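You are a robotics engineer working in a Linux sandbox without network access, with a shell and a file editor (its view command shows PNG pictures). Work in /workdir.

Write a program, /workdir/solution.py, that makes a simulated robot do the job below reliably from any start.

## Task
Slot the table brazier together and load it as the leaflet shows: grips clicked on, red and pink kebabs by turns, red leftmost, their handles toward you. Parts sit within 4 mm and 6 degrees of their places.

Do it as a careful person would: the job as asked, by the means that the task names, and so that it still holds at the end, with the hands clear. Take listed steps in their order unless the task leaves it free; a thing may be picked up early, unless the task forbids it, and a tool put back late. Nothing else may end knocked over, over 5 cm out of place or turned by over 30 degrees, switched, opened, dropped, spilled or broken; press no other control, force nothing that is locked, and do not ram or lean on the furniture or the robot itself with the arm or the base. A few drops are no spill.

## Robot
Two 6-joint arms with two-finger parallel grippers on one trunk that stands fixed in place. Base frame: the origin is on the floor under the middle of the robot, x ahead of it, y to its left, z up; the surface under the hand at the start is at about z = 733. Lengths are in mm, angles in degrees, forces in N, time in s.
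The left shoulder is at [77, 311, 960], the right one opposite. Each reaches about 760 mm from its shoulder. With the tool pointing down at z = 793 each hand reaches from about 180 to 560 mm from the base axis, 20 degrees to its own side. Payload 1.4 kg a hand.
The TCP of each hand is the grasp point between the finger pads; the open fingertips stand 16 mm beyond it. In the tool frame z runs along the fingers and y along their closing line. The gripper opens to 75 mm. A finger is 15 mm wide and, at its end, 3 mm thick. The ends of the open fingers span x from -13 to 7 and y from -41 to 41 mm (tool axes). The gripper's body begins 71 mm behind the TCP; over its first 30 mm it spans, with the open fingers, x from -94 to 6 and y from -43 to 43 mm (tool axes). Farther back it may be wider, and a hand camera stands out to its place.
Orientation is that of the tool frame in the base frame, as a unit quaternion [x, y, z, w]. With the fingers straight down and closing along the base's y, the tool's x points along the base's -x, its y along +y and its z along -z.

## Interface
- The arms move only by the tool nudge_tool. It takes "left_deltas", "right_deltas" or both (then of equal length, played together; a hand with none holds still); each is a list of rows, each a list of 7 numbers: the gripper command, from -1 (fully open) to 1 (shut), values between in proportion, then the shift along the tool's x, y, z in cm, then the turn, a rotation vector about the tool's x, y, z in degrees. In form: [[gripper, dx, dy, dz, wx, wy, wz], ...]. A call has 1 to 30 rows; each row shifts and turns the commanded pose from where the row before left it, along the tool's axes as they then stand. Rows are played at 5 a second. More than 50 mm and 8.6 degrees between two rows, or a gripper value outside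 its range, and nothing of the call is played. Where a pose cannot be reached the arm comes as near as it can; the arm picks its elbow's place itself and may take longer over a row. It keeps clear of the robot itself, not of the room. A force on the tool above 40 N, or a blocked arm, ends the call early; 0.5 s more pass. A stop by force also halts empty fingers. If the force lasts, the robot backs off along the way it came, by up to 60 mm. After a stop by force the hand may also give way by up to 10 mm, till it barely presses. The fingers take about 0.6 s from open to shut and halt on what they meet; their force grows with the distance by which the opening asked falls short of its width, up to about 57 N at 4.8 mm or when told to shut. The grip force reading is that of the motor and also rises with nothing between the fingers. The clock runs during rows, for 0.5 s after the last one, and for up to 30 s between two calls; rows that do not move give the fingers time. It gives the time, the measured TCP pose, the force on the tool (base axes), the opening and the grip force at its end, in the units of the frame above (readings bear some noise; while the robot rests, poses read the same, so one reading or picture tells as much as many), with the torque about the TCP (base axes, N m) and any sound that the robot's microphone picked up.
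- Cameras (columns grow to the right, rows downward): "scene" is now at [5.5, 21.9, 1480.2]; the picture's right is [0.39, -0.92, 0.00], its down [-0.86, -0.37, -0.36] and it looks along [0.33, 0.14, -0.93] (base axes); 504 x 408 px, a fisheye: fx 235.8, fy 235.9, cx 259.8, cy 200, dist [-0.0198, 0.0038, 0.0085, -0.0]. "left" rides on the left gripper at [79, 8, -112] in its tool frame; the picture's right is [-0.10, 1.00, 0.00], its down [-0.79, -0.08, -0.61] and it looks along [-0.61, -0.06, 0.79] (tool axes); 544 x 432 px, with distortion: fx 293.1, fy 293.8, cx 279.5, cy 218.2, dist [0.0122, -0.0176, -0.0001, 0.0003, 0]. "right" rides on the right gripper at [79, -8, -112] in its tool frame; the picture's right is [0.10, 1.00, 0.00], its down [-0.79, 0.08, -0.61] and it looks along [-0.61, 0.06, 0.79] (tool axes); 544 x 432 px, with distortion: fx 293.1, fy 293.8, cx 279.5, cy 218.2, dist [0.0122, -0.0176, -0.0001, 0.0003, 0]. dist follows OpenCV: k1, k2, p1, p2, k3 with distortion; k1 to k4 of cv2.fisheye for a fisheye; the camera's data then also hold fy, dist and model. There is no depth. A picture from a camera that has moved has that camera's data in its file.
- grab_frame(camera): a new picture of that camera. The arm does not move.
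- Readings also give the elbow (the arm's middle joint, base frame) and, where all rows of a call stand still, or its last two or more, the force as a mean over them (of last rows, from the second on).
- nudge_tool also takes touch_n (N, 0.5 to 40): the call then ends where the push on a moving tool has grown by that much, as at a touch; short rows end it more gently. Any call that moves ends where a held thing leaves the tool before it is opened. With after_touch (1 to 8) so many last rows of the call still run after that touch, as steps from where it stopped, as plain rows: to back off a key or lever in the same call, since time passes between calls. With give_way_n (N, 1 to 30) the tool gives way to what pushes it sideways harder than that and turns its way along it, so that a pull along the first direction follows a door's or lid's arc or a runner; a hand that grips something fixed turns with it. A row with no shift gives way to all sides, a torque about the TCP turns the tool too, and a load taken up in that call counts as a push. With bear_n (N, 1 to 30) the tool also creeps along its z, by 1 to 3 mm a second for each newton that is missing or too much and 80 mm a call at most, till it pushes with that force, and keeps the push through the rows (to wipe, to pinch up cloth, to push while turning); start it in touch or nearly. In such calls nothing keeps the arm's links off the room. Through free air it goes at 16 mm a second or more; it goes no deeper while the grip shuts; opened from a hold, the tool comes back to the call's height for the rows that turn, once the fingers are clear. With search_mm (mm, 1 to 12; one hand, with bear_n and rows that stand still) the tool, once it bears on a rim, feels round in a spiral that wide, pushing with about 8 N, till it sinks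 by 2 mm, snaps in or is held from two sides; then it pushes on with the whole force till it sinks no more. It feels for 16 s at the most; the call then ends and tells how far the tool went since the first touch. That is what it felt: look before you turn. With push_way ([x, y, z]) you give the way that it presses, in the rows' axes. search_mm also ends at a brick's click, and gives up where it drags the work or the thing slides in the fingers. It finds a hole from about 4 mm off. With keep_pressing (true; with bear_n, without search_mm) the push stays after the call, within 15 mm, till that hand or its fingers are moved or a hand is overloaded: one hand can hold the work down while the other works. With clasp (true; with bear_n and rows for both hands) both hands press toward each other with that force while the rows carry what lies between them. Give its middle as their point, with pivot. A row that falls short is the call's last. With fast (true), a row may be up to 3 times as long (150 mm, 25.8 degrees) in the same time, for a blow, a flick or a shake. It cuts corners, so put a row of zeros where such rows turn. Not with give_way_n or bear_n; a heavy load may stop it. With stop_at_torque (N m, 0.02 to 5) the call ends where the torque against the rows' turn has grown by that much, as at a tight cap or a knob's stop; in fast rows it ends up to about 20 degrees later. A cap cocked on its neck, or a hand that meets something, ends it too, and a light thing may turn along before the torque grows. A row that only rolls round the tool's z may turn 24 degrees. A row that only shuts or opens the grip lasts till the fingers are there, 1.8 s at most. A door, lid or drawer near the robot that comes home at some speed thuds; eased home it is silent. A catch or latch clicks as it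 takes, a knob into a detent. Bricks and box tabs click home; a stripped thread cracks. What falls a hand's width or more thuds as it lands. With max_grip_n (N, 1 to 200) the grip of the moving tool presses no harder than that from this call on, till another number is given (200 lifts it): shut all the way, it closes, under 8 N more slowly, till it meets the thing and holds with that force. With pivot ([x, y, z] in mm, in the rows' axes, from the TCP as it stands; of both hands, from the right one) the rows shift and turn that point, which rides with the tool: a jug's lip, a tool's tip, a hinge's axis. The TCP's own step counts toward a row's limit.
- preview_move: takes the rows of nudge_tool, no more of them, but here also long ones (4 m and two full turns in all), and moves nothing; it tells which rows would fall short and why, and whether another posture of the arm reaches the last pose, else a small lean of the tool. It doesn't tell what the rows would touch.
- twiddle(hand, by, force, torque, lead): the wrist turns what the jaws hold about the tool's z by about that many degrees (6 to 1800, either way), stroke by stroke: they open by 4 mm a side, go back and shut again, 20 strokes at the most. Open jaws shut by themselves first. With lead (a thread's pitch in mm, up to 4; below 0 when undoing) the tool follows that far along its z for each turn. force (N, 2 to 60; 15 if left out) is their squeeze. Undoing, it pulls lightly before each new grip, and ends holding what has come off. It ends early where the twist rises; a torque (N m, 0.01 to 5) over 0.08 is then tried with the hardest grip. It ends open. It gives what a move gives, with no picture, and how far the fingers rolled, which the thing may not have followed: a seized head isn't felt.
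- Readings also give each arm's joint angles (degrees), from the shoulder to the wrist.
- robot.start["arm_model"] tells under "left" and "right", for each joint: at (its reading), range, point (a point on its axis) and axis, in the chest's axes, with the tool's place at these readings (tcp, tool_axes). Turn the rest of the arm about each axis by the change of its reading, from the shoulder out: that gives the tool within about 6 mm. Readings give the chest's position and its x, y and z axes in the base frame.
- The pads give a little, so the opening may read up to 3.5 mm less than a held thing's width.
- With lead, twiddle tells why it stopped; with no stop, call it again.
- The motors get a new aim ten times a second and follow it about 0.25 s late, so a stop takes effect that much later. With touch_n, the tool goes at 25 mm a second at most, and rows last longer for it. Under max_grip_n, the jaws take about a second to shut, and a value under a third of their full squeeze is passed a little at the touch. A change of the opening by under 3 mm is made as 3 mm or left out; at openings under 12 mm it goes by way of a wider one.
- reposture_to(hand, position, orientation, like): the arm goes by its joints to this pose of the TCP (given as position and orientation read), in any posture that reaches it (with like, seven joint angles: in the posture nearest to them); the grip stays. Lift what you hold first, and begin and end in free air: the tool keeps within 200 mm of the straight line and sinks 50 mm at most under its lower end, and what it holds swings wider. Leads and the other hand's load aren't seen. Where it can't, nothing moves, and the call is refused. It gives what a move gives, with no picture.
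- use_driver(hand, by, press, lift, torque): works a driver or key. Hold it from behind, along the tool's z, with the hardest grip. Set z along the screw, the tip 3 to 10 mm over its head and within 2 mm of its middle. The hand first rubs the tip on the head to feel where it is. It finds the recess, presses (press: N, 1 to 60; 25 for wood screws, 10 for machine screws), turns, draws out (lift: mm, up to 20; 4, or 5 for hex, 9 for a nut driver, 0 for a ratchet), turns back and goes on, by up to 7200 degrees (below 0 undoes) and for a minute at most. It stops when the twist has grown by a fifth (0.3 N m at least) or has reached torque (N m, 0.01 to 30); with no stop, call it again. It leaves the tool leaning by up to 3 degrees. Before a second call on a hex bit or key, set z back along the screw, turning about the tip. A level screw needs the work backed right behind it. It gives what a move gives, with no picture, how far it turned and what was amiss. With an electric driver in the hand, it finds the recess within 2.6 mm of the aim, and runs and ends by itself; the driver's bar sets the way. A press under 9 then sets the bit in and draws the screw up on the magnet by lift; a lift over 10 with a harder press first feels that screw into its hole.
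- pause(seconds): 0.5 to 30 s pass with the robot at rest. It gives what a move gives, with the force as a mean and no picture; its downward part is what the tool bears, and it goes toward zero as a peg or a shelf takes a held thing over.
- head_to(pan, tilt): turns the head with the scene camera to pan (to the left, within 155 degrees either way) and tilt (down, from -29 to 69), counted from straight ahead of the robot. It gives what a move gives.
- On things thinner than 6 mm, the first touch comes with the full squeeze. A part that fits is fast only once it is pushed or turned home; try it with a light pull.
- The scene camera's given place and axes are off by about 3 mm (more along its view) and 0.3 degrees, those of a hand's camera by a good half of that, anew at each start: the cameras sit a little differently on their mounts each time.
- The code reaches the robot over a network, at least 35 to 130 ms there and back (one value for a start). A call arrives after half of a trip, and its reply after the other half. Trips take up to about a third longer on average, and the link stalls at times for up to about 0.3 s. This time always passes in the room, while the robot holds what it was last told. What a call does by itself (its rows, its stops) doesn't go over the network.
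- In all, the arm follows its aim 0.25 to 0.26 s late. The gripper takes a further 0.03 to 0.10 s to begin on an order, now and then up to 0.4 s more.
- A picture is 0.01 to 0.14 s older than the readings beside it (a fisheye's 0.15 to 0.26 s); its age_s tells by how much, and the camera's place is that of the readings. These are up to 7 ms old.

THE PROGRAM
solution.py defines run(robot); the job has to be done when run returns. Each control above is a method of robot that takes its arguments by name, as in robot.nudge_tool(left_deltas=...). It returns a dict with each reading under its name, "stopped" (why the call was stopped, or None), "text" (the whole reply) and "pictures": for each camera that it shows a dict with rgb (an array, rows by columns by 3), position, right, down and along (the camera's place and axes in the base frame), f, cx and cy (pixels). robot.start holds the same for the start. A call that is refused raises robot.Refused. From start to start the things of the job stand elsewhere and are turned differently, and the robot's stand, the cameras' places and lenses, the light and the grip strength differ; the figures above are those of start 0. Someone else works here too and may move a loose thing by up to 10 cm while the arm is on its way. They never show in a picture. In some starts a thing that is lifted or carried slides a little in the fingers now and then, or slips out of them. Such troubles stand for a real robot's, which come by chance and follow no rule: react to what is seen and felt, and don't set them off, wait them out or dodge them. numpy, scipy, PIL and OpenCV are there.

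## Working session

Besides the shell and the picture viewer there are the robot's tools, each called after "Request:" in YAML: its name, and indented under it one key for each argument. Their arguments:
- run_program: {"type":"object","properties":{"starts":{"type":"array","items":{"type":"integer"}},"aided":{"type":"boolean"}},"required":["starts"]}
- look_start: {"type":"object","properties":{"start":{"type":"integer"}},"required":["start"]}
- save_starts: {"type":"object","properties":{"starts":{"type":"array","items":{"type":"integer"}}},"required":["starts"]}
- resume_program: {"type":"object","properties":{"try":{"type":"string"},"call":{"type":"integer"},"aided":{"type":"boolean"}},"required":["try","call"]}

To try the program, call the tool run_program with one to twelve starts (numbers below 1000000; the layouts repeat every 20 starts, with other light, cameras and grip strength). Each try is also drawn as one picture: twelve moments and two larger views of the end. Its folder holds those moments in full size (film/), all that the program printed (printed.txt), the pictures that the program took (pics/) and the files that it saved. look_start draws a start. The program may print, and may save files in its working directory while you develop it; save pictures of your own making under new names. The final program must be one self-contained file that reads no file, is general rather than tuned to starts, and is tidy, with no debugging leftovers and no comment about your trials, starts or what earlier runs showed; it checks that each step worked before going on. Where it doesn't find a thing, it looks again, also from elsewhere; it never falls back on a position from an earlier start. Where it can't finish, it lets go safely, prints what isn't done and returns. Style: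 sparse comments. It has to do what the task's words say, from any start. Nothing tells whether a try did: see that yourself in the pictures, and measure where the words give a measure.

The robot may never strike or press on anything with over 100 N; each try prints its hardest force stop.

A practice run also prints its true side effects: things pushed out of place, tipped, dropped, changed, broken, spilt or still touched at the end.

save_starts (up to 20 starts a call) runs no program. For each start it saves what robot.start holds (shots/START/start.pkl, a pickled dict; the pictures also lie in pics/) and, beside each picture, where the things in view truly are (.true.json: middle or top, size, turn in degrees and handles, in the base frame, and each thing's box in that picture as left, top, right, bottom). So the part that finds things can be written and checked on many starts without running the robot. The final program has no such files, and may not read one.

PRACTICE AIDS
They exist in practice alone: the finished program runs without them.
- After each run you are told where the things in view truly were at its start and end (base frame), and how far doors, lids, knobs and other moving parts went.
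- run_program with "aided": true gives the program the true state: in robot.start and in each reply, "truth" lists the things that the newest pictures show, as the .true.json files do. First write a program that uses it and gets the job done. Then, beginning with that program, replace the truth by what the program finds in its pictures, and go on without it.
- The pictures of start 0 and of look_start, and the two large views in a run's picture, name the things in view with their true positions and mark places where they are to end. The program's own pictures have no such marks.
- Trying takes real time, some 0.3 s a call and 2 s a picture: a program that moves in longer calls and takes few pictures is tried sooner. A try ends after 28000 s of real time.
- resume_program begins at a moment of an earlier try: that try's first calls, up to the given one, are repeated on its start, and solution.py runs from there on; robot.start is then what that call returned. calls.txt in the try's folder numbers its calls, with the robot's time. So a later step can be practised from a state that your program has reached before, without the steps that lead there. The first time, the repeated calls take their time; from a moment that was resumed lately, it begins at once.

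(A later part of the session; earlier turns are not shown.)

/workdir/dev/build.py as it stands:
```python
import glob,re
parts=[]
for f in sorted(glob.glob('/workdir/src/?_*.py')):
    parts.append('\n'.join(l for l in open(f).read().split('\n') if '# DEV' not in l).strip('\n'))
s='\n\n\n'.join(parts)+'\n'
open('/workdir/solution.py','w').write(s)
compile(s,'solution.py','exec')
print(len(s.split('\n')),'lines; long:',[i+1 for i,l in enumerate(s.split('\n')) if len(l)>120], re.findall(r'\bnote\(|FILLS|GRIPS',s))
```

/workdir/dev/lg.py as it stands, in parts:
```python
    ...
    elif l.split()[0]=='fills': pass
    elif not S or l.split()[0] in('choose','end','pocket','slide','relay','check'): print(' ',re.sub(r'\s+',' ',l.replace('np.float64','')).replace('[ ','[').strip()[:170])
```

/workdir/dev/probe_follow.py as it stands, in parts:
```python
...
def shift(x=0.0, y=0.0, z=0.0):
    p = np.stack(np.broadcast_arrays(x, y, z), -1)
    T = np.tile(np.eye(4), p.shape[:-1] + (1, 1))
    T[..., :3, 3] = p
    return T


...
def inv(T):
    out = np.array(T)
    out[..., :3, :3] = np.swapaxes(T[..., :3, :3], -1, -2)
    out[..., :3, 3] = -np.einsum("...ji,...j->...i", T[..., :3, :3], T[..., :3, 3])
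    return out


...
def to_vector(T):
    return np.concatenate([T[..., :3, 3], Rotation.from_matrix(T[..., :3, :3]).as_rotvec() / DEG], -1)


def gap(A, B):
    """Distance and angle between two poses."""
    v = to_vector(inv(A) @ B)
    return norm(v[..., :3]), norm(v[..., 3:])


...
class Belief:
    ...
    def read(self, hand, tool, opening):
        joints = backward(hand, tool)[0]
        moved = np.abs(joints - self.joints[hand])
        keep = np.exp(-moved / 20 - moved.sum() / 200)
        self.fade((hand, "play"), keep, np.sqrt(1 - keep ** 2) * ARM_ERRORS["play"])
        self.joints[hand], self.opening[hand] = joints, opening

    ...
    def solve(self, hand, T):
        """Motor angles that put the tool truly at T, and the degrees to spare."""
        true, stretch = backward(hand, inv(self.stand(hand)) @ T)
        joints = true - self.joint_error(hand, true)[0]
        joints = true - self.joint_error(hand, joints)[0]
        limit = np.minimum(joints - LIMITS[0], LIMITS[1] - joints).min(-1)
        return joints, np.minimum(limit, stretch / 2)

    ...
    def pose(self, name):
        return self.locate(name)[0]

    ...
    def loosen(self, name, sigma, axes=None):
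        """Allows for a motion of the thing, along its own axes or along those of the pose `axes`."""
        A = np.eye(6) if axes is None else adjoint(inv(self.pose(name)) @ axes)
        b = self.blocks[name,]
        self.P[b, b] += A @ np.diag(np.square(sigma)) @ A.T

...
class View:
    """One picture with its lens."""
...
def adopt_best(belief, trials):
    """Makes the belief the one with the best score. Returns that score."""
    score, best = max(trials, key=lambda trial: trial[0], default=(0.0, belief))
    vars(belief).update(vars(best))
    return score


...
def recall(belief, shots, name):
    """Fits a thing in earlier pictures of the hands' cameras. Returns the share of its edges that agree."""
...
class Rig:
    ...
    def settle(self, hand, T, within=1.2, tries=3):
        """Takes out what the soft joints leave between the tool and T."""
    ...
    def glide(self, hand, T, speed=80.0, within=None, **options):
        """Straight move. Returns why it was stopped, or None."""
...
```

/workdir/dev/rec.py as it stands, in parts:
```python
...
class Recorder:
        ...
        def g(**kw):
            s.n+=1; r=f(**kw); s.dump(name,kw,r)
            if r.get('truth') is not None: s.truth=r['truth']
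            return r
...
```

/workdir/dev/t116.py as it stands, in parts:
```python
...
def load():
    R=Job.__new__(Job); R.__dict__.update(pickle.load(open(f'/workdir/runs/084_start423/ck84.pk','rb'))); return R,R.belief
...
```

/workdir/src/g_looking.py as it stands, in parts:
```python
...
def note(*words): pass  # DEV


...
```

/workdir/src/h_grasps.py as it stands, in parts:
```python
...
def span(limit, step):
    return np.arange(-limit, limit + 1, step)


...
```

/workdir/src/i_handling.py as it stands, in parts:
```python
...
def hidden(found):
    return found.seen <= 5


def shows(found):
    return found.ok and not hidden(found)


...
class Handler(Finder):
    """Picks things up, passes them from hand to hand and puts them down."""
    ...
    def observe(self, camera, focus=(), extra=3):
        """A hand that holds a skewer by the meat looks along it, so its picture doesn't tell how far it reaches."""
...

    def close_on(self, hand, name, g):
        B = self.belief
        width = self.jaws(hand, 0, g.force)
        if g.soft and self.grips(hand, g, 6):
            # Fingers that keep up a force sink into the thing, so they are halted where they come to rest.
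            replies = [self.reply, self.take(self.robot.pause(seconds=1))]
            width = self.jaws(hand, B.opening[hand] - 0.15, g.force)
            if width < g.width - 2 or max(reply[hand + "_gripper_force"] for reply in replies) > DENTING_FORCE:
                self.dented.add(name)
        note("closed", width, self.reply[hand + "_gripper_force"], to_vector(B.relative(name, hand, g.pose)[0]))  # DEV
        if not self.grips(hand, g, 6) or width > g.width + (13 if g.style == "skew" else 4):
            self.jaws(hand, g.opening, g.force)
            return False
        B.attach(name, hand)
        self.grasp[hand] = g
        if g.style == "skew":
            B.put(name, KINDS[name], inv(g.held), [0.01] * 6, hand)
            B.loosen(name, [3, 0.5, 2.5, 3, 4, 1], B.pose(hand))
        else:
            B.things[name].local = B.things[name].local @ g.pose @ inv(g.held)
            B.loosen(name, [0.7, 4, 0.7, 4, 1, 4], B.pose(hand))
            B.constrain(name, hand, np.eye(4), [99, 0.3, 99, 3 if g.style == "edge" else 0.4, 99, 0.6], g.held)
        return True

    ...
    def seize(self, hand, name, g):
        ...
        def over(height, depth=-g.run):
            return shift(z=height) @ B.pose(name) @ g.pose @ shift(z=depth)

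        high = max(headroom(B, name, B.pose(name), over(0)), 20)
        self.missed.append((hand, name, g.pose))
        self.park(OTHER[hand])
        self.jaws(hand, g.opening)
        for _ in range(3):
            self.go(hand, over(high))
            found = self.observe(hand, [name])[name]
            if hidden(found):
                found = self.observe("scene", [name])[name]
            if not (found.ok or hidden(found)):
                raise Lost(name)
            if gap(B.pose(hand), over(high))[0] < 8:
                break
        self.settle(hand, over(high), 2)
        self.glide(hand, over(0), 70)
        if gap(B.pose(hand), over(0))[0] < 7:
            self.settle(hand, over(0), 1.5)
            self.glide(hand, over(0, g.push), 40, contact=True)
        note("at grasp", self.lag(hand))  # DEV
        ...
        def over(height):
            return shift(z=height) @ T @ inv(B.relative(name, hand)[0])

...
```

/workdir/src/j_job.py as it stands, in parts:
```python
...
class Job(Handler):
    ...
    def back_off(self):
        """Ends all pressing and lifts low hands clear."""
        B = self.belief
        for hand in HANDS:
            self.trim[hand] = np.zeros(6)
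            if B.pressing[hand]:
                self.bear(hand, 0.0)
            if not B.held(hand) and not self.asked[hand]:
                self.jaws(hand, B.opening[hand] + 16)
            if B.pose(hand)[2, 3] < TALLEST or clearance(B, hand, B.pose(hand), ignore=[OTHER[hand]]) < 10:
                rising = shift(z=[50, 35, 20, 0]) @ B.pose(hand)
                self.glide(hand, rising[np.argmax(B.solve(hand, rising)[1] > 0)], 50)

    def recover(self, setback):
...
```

```bash
cd /workdir && python3 -c "
from PIL import Image, ImageDraw
import numpy as np, glob
def mont(files,out,n=5):
    a=[]
    for f in files:
        im=Image.open(f).convert('RGB').resize((400,318)); ImageDraw.Draw(im).text((4,4),f.split('/')[-1],fill=(255,255,0)); a.append(np.array(im))
    while len(a)%n: a.append(a[-1]*0)
    Image.fromarray(np.vstack([np.hstack(a[i:i+n]) for i in range(0,len(a),n)])).save(out)
mont(sorted(glob.glob('runs/146_start538/pics/*.png'))[-20:],'/tmp/a.png')
mont(sorted(glob.glob('runs/146_start536/pics/*.png'))[-12:]+sorted(glob.glob('runs/146_start536/film/*.png'))[-3:],'/tmp/b.png')
"; tail -42 runs/146_start536/calls.txt | awk '{printf "%s %s %s| ", $1,$2,substr($4,1,4)}'; echo; tail -45 runs/146_start538/calls.txt | awk '{printf "%s %s %s| ", $1,$2,substr($4,1,4)}'; echo; sed -n 158,176p src/b_shapes.py; grep -n "missed" src/*.py; sed -n 14,40p src/h_grasps.py
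```

```text
234 434.2 nudg| 235 434.3 grab| 236 438.3 nudg| 237 439.4 nudg| 238 440.4 nudg| 239 440.5 grab| 240 441.0 grab| 241 451.6 nudg| 242 452.5 nudg| 243 454.3 nudg| 244 456.9 nudg| 245 456.9 grab| 246 459.1 nudg| 247 460.2 nudg| 248 461.3 nudg| 249 463.3 paus| 250 465.7 nudg| 251 471.9 nudg| 252 472.9 nudg| 253 474.0 nudg| 254 475.1 nudg| 255 476.2 nudg| 256 477.3 nudg| 257 478.4 nudg| 258 482.3 nudg| 259 486.2 nudg| 260 486.3 grab| 261 490.4 nudg| 262 491.4 nudg| 263 492.4 nudg| 264 493.3 nudg| 265 494.5 nudg| 266 496.5 nudg| 267 496.6 grab| 268 500.4 nudg| 269 501.4 nudg| 270 502.5 nudg| 271 503.7 nudg| 272 504.7 nudg| 273 506.9 nudg| 274 506.9 grab| 275 510.5 nudg| 
334 605.2 nudg| 335 607.6 nudg| 336 610.7 nudg| 337 611.9 head| 338 612.0 grab| 339 613.5 nudg| 340 616.6 nudg| 341 616.7 grab| 342 619.4 nudg| 343 620.6 nudg| 344 621.8 nudg| 345 622.9 nudg| 346 623.9 nudg| 347 624.9 nudg| 348 626.1 nudg| 349 628.6 nudg| 350 631.5 nudg| 351 632.6 head| 352 632.8 grab| 353 634.3 nudg| 354 637.3 nudg| 355 637.5 grab| 356 640.1 nudg| 357 641.4 nudg| 358 642.4 nudg| 359 643.6 nudg| 360 644.8 nudg| 361 645.9 nudg| 362 646.9 nudg| 363 648.1 nudg| 364 650.3 nudg| 365 653.5 nudg| 366 654.6 head| 367 654.7 grab| 368 656.2 nudg| 369 659.2 nudg| 370 659.3 grab| 371 662.2 nudg| 372 663.4 nudg| 373 664.5 nudg| 374 665.5 nudg| 375 666.5 nudg| 376 667.7 nudg| 377 670.2 nudg| 378 673.1 nudg| 
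def grate_shape():
    s = Shape()
    s.prism(mirrored([(113.7, -58.4), (113.7, 58.4)]), (0, 3), DARK, face=7)
    bars = np.linspace(-55.3, 55.3, 9)
    for y in bars:
        s.block((-114, 114), (y - 3, y + 3), (0, 3), DARK)
    for x in (-110, 0, 110):
        s.block((x - 3.7, x + 3.7), (-58.4, 58.4), (0, 3), DARK)
    for a in (1, -1):
        x0, x1 = sorted((a * 3.5, a * 106.2))
        for y0, y1 in zip(bars[:-1] + 3, bars[1:] - 3):
            s.prism([(x0, y0), (x0, y1), (x1, y1), (x1, y0)], (0, 3), DARK, face=7)
        for y in (-22.5, 22.5):
            s.block(sorted((a * 36, a * 97)), (y - 3, y + 3), (3, 12), DARK)
    s.block((-2.2, 2.2), (-13.5, 13.5), (3, 31.5), DARK, edges=True)
    return s.finish(20)


def briquette_shape():
src/i_handling.py:28:        self.grasp, self.placed, self.missed, self.dented = {}, {}, [], set()
src/i_handling.py:132:        self.missed.append((hand, name, g.pose))
src/i_handling.py:153:            raise Setback(f"missed {name}")
src/i_handling.py:154:        self.missed.pop()
src/i_handling.py:218:            raise Setback(f"missed {name}")
src/j_job.py:222:        gaps = [gap(pose, choices.pose) for side, thing, pose in self.missed if (side, thing) == (hand, name)]


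def grasp(pose, held, style, cost, width, opening, give=0.0, run=12.0, push=0.0, lift=40.0, force=200, soft=False):
    """The tool comes along its z for `run`, to `pose` on the thing and `push` beyond, where the fingers close from
    `opening`. Once lifted, it is at `held`."""
    return tuple(map(locals().get, GRASP.names))


def pinches(points, closing, leans, bite, width, opening, cost=0.0, style="flat", at=np.eye(4), **more):
    """Tool poses on a thing. The fingertips reach `bite` past a point, or up to `give` less where the table is in
    the way, and lean from the thing's upright about the closing line."""
    rows = []
    for (k, point), y, lean in itertools.product(enumerate(points), (closing, -closing), leans):
        T = at @ frame(np.cross(UP, y), y, -UP, point) @ turn("y", lean) @ shift(z=bite - 16)
        rows.append(grasp(T, T, style, cost + 0.5 * (k > 0), width, opening, **more))
    return rows


def ledge_pinches():
    """Pinches on the ledge of a fallen end plate. Taken askew, the plate turns square to the pads as it lifts."""
    rows = []
    for face, sign, skew, lean in itertools.product((1, -1), (1, -1), span(35, 5), span(45, 15)):
        y, z = sign * UP, -face * Y_AXIS
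        square = frame(np.cross(y, z), y, z, (0, face * 9.5, LEDGE - 2))
        T = square @ turn("x", skew) @ turn("y", lean)
        width = 4 * np.cos(skew * DEG) + 12.5 * abs(np.sin(skew * DEG))
        opening = 2 * round(max(width + 9, 19) / 2)
```

View /tmp/a.png

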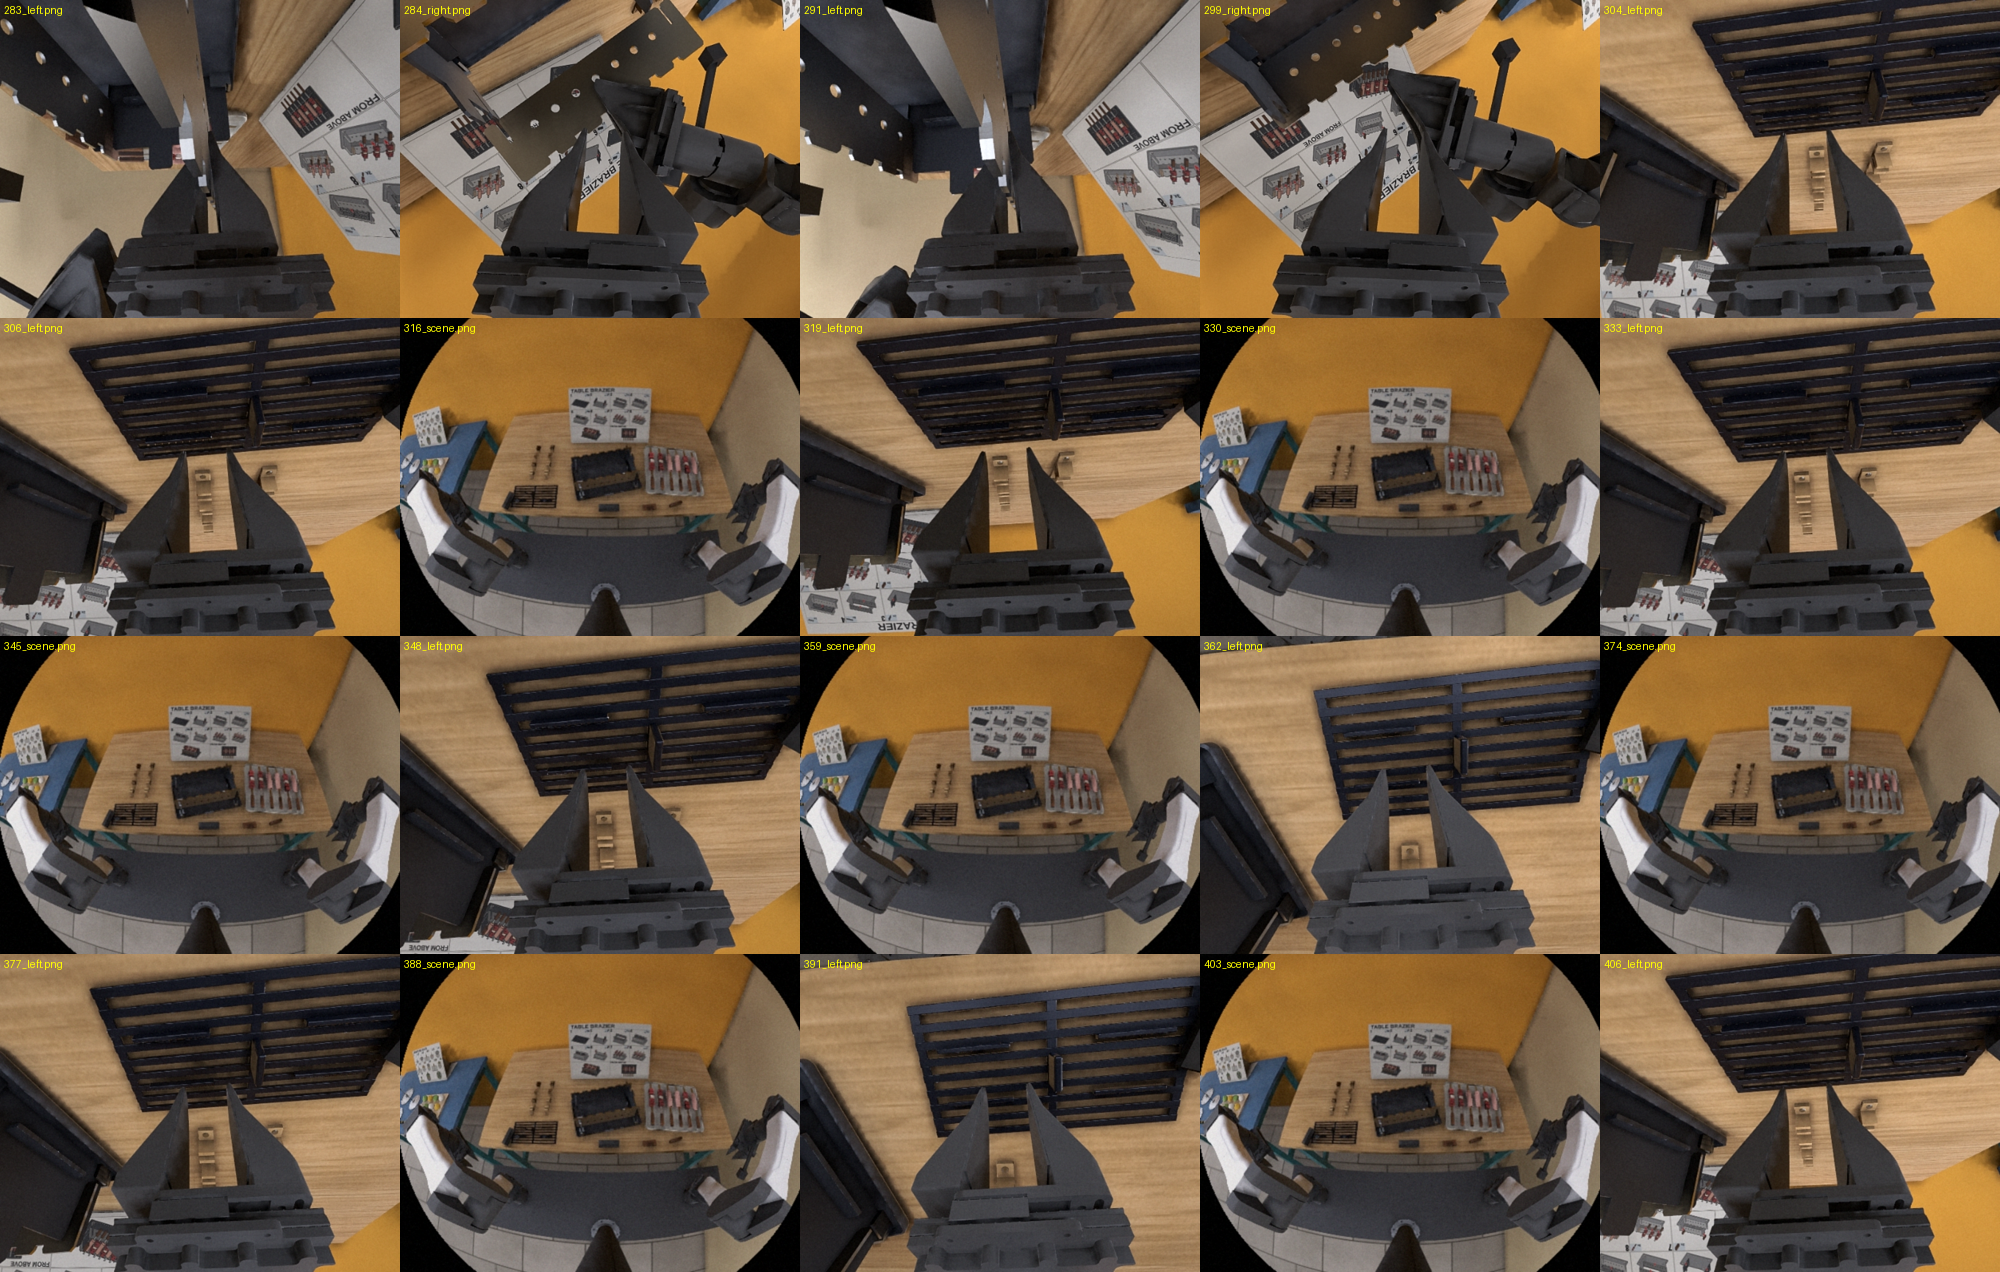

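View /tmp/b.png

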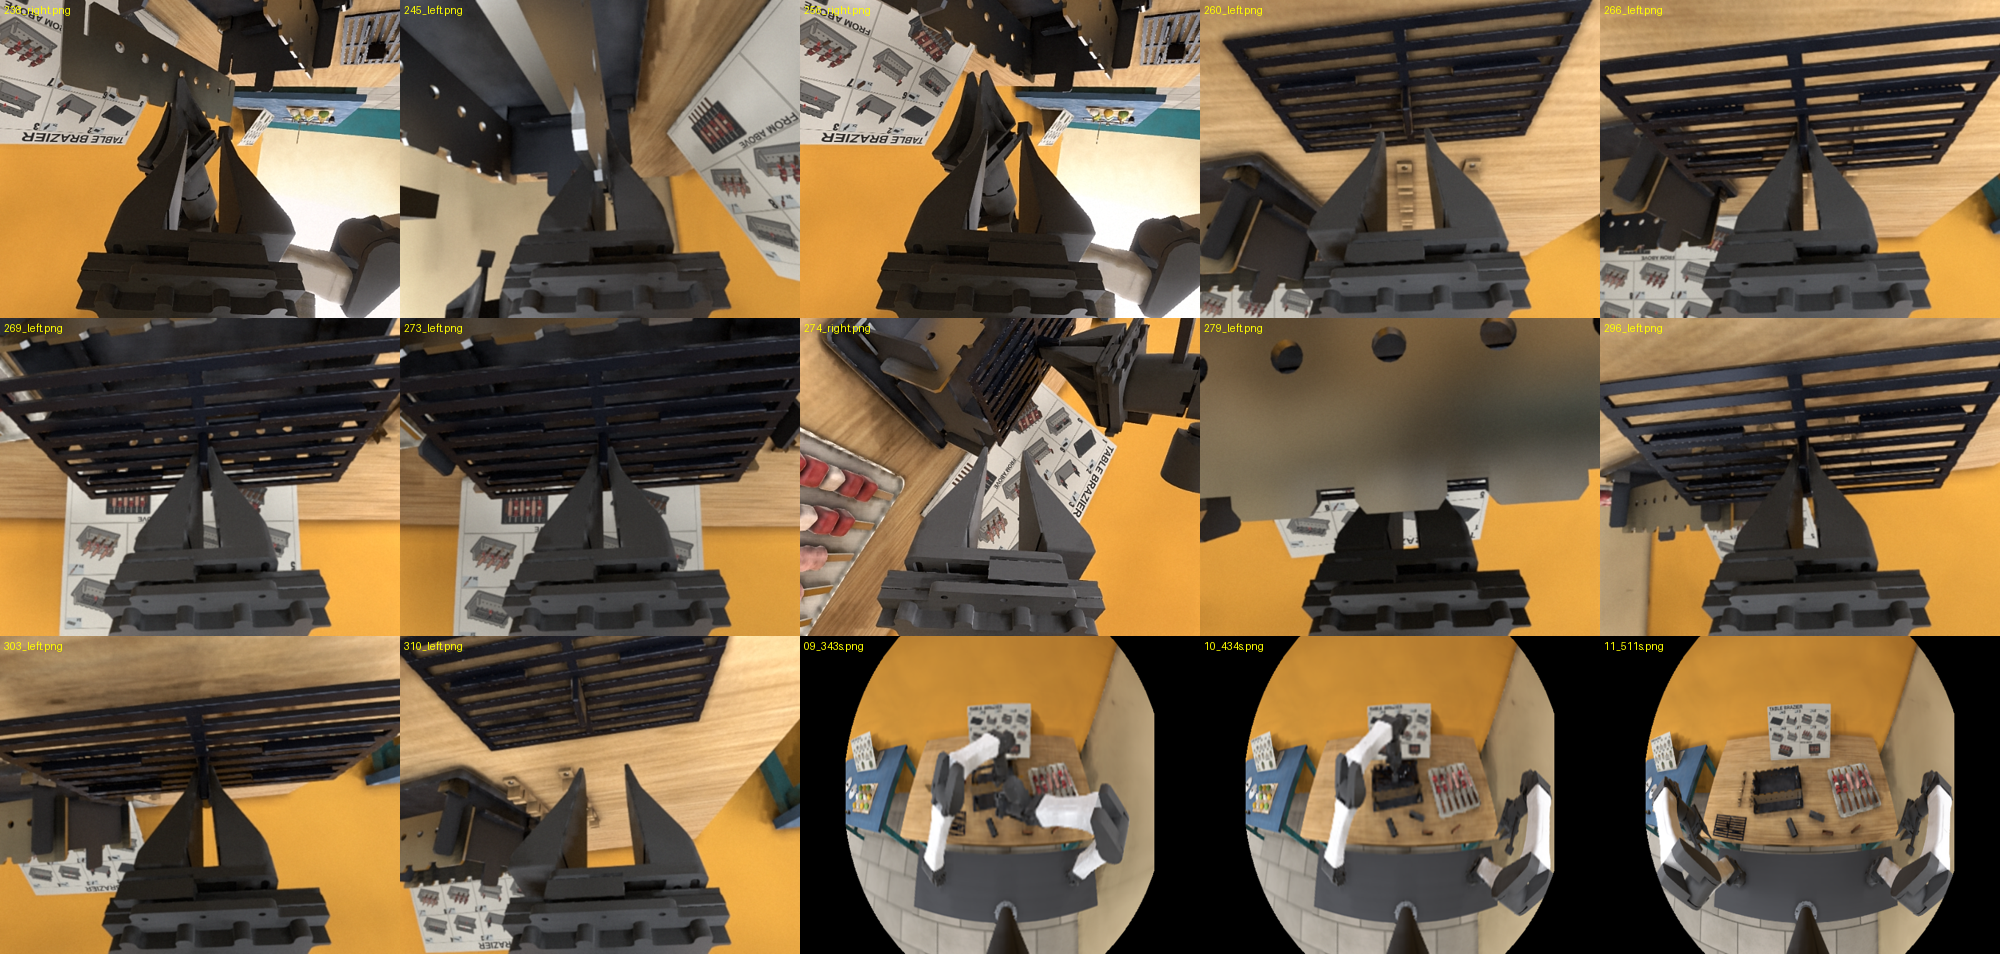

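```bash
cd /workdir && grep -n "def adopt_best" -A9 src/*.py | cut -d- -f3-; grep -n "def recall" -A20 src/*.py | cut -d- -f3-; grep -n "def span" -A3 src/*.py| cut -d- -f3-; grep -n "def forget" -A8 src/*.py| cut -d- -f3-; grep -n "def search" -A26 src/g_looking.py| cut -d- -f2-; grep -n "def fetch" -A8 src/j_job.py
python3 - <<'E'
p='src/i_handling.py'; s=open(p).read()
old='''    def close_on(self, hand, name, g):
'''
new='''    def refit_grate(self):
        """Its bars match a picture even if it lies farther along them, so each such place is tried."""
        B, trials = self.belief, [(0.5, self.belief)]
        for along in span(96, 8):
            trial = copy.deepcopy(B)
            trial.things["grate"].local = B.things["grate"].local @ shift(along)
            trial.loosen("grate", [5, 2, 0.5, 0.2, 0.2, 2])
            trials.append((recall(trial, [SimpleNamespace(view=self.view, joints=B.joints)], "grate"), trial))
        note("refit", [round(score, 2) for score, _ in trials])  # DEV
        adopt_best(B, trials)

'''+old
assert s.count(old)==1; s=s.replace(old,new)
old='''            found = self.observe(hand, [name])[name]
            if hidden(found):
'''
new='''            found = self.observe(hand, [name])[name]
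            if name == "grate" and shows(found) and any(thing == name for _, thing, _ in self.missed[:-1]):
                self.refit_grate()
            if hidden(found):
'''
assert s.count(old)==1; s=s.replace(old,new)
old='''                self.observe(hand, [name])
                note("halt", halt'''
new='''                before, expected = copy.deepcopy(B), over(halt)
                self.observe(hand, [name])
                if name == "grate" and gap(expected, over(halt))[0] > 6:
                    # The walls that hide it also keep it from shifting that far.
                    adopt_best(B, [(1, before)])
                note("halt", halt'''
assert s.count(old)==1; s=s.replace(old,new)
open(p,'w').write(s)
p='src/j_job.py'; s=open(p).read()
old='''                self.glide(hand, rising[np.argmax(B.solve(hand, rising)[1] > 0)], 50)
'''
new='''                T = rising[np.argmax(B.solve(hand, rising)[1] > 0)]
                if not self.glide(hand, T, 50) and gap(B.pose(hand), T)[0] > 12:
                    # After a stop by force the robot's command may lie well off the reckoned one.
                    self.settle(hand, T, 3)
                    self.command[hand], self.trim[hand] = self.command[hand] - self.trim[hand], np.zeros(6)
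'''
assert s.count(old)==1; open(p,'w').write(s.replace(old,new))
E
python3 dev/build.py; cat dev/hook.py | grep -n "def restore" -A14; ls runs/141_start526 | head -20; ls runs/141_start526/pics | grep left.png | tr '\n' ' '
```

```text
src/e_search.py:325:def adopt_best(belief, trials):
    """Makes the belief the one with the best score. Returns that score."""
    score, best = max(trials, key=lambda trial: trial[0], default=(0.0, belief))
    vars(belief).update(vars(best))
    return score


def adopt(belief, view, name, kind, candidates):
    """Enters a thing at the candidate pose whose edges agree best with the picture. Returns whether any did."""
    trials = []
src/e_search.py:348:def recall(belief, shots, name):
    """Fits a thing in earlier pictures of the hands' cameras. Returns the share of its edges that agree."""
    now, fits = belief.joints, []
    for shot in [shot for shot in shots[::-1] if shot.view.camera in HANDS] * 2:
        belief.joints = shot.joints
        fits.append(fit(belief, shot.view, [name], 0.5))
    belief.joints, fits = now, fits[len(fits) // 2:]
    return sum(f.quality * f.seen for f in fits) / (sum(f.seen for f in fits) + 10)


def place_leaning(belief, shots, name, kind, rng, near=None, likely=()):
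    """Enters a thing at the likely or proposed pose whose edges agree best with the pictures. Returns how well."""
    belief.things.pop(name, None)
    trials = []

    def agreement(T):
        trial = copy.deepcopy(belief)
        enter(trial, name, kind, T, 5, True)
        trials.append((recall(trial, shots, name), trial))
        TRIALS.append((trial.pose(name), trials[-1][0]))  # DEV
        return trials[-1][0]
src/h_grasps.py:12:def span(limit, step):
    return np.arange(-limit, limit + 1, step)


src/g_looking.py:142:    def forget(self, name):
        self.belief.things.pop(name, None)
        self.belief.on_edge.discard(name)
        self.inspected.discard(name)

    def give_up_on(self, name):
        """Keeps only a note of where the thing was last."""
        self.fallen[name] = self.belief.pose(name)
        self.forget(name)
267:    def search(self, *kinds):
        """Looks over the table by the head's camera, and for missing things of these kinds also by the hands'."""
        B, plain = self.belief, set(kinds) - {"end_plate"}
        with self.keeping_high():
            for pan in (0, 25, -25):
                if pan == 0 or self.missing(*plain):
                    shots = [self.overview(pan)]
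                    self.spot_all(shots[0])
            if "tray" in B.things and "rack" in B.things:
                B.fence = np.array([min(B.pose("tray")[1, 3] - 380, -600), B.pose("rack")[1, 3] + 450])
            for hand in sorted(set(HANDS) - self.calibrated, reverse=True):
                self.calibrate(hand)
                self.calibrated.add(hand)
            if self.missing(*kinds):
                self.shut_free_hands()
            for y, x in zip(*grid((330, 0, -330), (320, 600))):
                if self.missing(*plain) and self.glance(np.c_[circle(120, 12, x, y), [TABLE] * 12], shots, (360, 440)):
                    self.spot_all(shots.pop())
            if self.missing(*set(kinds) - plain):
                self.find_end_plates(shots[0])

    def shut_free_hands(self):
        for hand in HANDS:
            if not self.belief.held(hand):
                self.jaws(hand, 4)
386:    def fetch(self, places):
387-        """Picks up a part for the places; what lies loose in the brazier comes first."""
388-        kind = places[0].stage.kind
389-        for name in self.strays():
390-            if KINDS[name] != kind:
391-                return self.clear_away(name)
392-        if not self.at_hand(kind):
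393-            for name in set(self.belief.named(kind)) - set(self.placed):
394-                self.forget(name)
3058 lines; long: [] []
48:def restore(R,run,n):
49-    R.__dict__.update(pickle.load(open(f'/workdir/runs/{run}/ck{n}.pk','rb'))); R.robot.n=n; up(R.belief); R.take(R.robot.start)
50-    for p in R.placed.values(): p.__dict__.setdefault('on','base')
51-    R.__dict__.setdefault("centred",False)
52-    R.missed=[m for m in R.missed if len(m)==3]
53-def state(R,h):
54-    r=R.reply; return f"lag{R.lag(h)} F{np.array(r[h+'_wrist_force'])} w{r[h+'_grip_width']} gf{r[h+'_gripper_force']} {r['stopped'] or ''}"
55-def snap(B,name):
56-    T=B.pose(name); p=T[:3,3]
57-    W=shift(p[0],p[1],0)@turn('z',heading(T))@turn('x',99.0); W[2,3]+=TABLE-carry(W,B.shape(name).corners)[:,2].min()
58-    B.put(name,'end_plate',W,[.2]*6); B.loosen(name,[1.5,1.5,0,0,0,1],shift(*carry(W,[(0,0,62)])[0]))
59-def upgrade(R):
60-    B=R.belief
61-    up(B)
62-def up(B):
calls.txt
ck154.pk
ck190.pk
ck199.pk
ck218.pk
dev.log
film
film.png
log.pkl
obs
pics
printed.txt
solution.py
184_left.png 188_left.png 190_left.png 193_left.png 200_left.png 206_left.png 212_left.png 227_left.png 233_left.png 235_left.png 239_left.png 245_left.png 
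```

```bash
cd /workdir && grep -n "obs" dev/hook.py | head -5; ls runs/141_start526/obs | tr '\n' ' '; cat > /tmp/t.py <<'E'
import sys,pickle,glob,time; sys.path[:0]=['/workdir/src','/workdir/dev']
from j_job import *
import i_handling, hook
i_handling.note=print
f=sorted(g for g in glob.glob('/workdir/runs/141_start526/obs/*') if 190<int(''.join(c for c in g.split('/')[-1] if c.isdigit())[:3])<199)[0]
o=pickle.load(open(f,'rb')); print(f,[type(x).__name__ for x in o])
B=next(x for x in o if type(x).__name__=='Belief')
v=[x for x in o if type(x).__name__=='View'] or [View('left',next(x for x in o if isinstance(x,dict) and 'rgb' in x))]
H=Handler.__new__(Handler); H.view=v[0]; P=B.pose('grate')
for d in (0,25,-37):
    H.belief=copy.deepcopy(B); H.belief.things['grate'].local=H.belief.things['grate'].local@shift(d)
    t=time.time(); H.refit_grate(); print(d,to_vector(inv(P)@H.belief.pose('grate')).round(1),round(time.time()-t,1))
E
timeout 40 python3 /tmp/t.py 2>&1 | sed 's/np.float64//g' | tail -12
```

```text
28:    "logs each observation and keeps picture + belief"
29:    pic,obs=cls.picture,cls.observe
32:    def observe(s,c,focus=(),*a,**k):
33:        r=obs(s,c,focus,*a,**k); n=s.robot.n
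36:        v=s._view; os.makedirs('obs',exist_ok=True)
157.pk 159.pk 160.pk 162.pk 163.pk 169.pk 174.pk 175.pk 180.pk 190.pk 194.pk 199.pk 201.pk 205.pk 206.pk 210.pk 218.pk /workdir/runs/141_start526/obs/194.pk ['str', 'dict', 'bytes', 'Belief', 'str']
refit [0.5, (0.58), (0.55), (0.57), (0.57), (0.57), (0.59), (0.6), (0.61), (0.61), (0.64), (0.89), (0.89), (0.89), (0.89), (0.89), (0.89), (0.6), (0.59), (0.59), (0.57), (0.54), (0.52), (0.51), (0.49), (0.53)]
0 [-0.   0.  -0.  -0.1  0.1  0.1] 8.5
refit [0.5, (0.57), (0.58), (0.59), (0.6), (0.61), (0.62), (0.64), (0.89), (0.89), (0.89), (0.89), (0.89), (0.89), (0.6), (0.59), (0.57), (0.55), (0.54), (0.52), (0.51), (0.46), (0.53), (0.53), (0.53), (0.53)]
25 [-0.   0.  -0.  -0.1  0.1  0.1] 8.9
refit [0.5, (0.38), (0.57), (0.57), (0.57), (0.58), (0.58), (0.57), (0.57), (0.58), (0.59), (0.59), (0.61), (0.61), (0.61), (0.89), (0.89), (0.89), (0.89), (0.89), (0.89), (0.89), (0.62), (0.59), (0.57), (0.56)]
-37 [-0.   0.  -0.  -0.1  0.1  0.1] 8.9
```

```bash
cd /workdir && sed -i 's/for along in span(96, 8):/for along in span(96, 16):/' src/i_handling.py && python3 dev/build.py && cp solution.py bak/solution_ctx28c.py && python3 -c "import runpy; runpy.run_path('solution.py')" && diff bak/solution_ctx28b.py solution.py | grep -c '^>'
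```

```text
3058 lines; long: [] []
21
```

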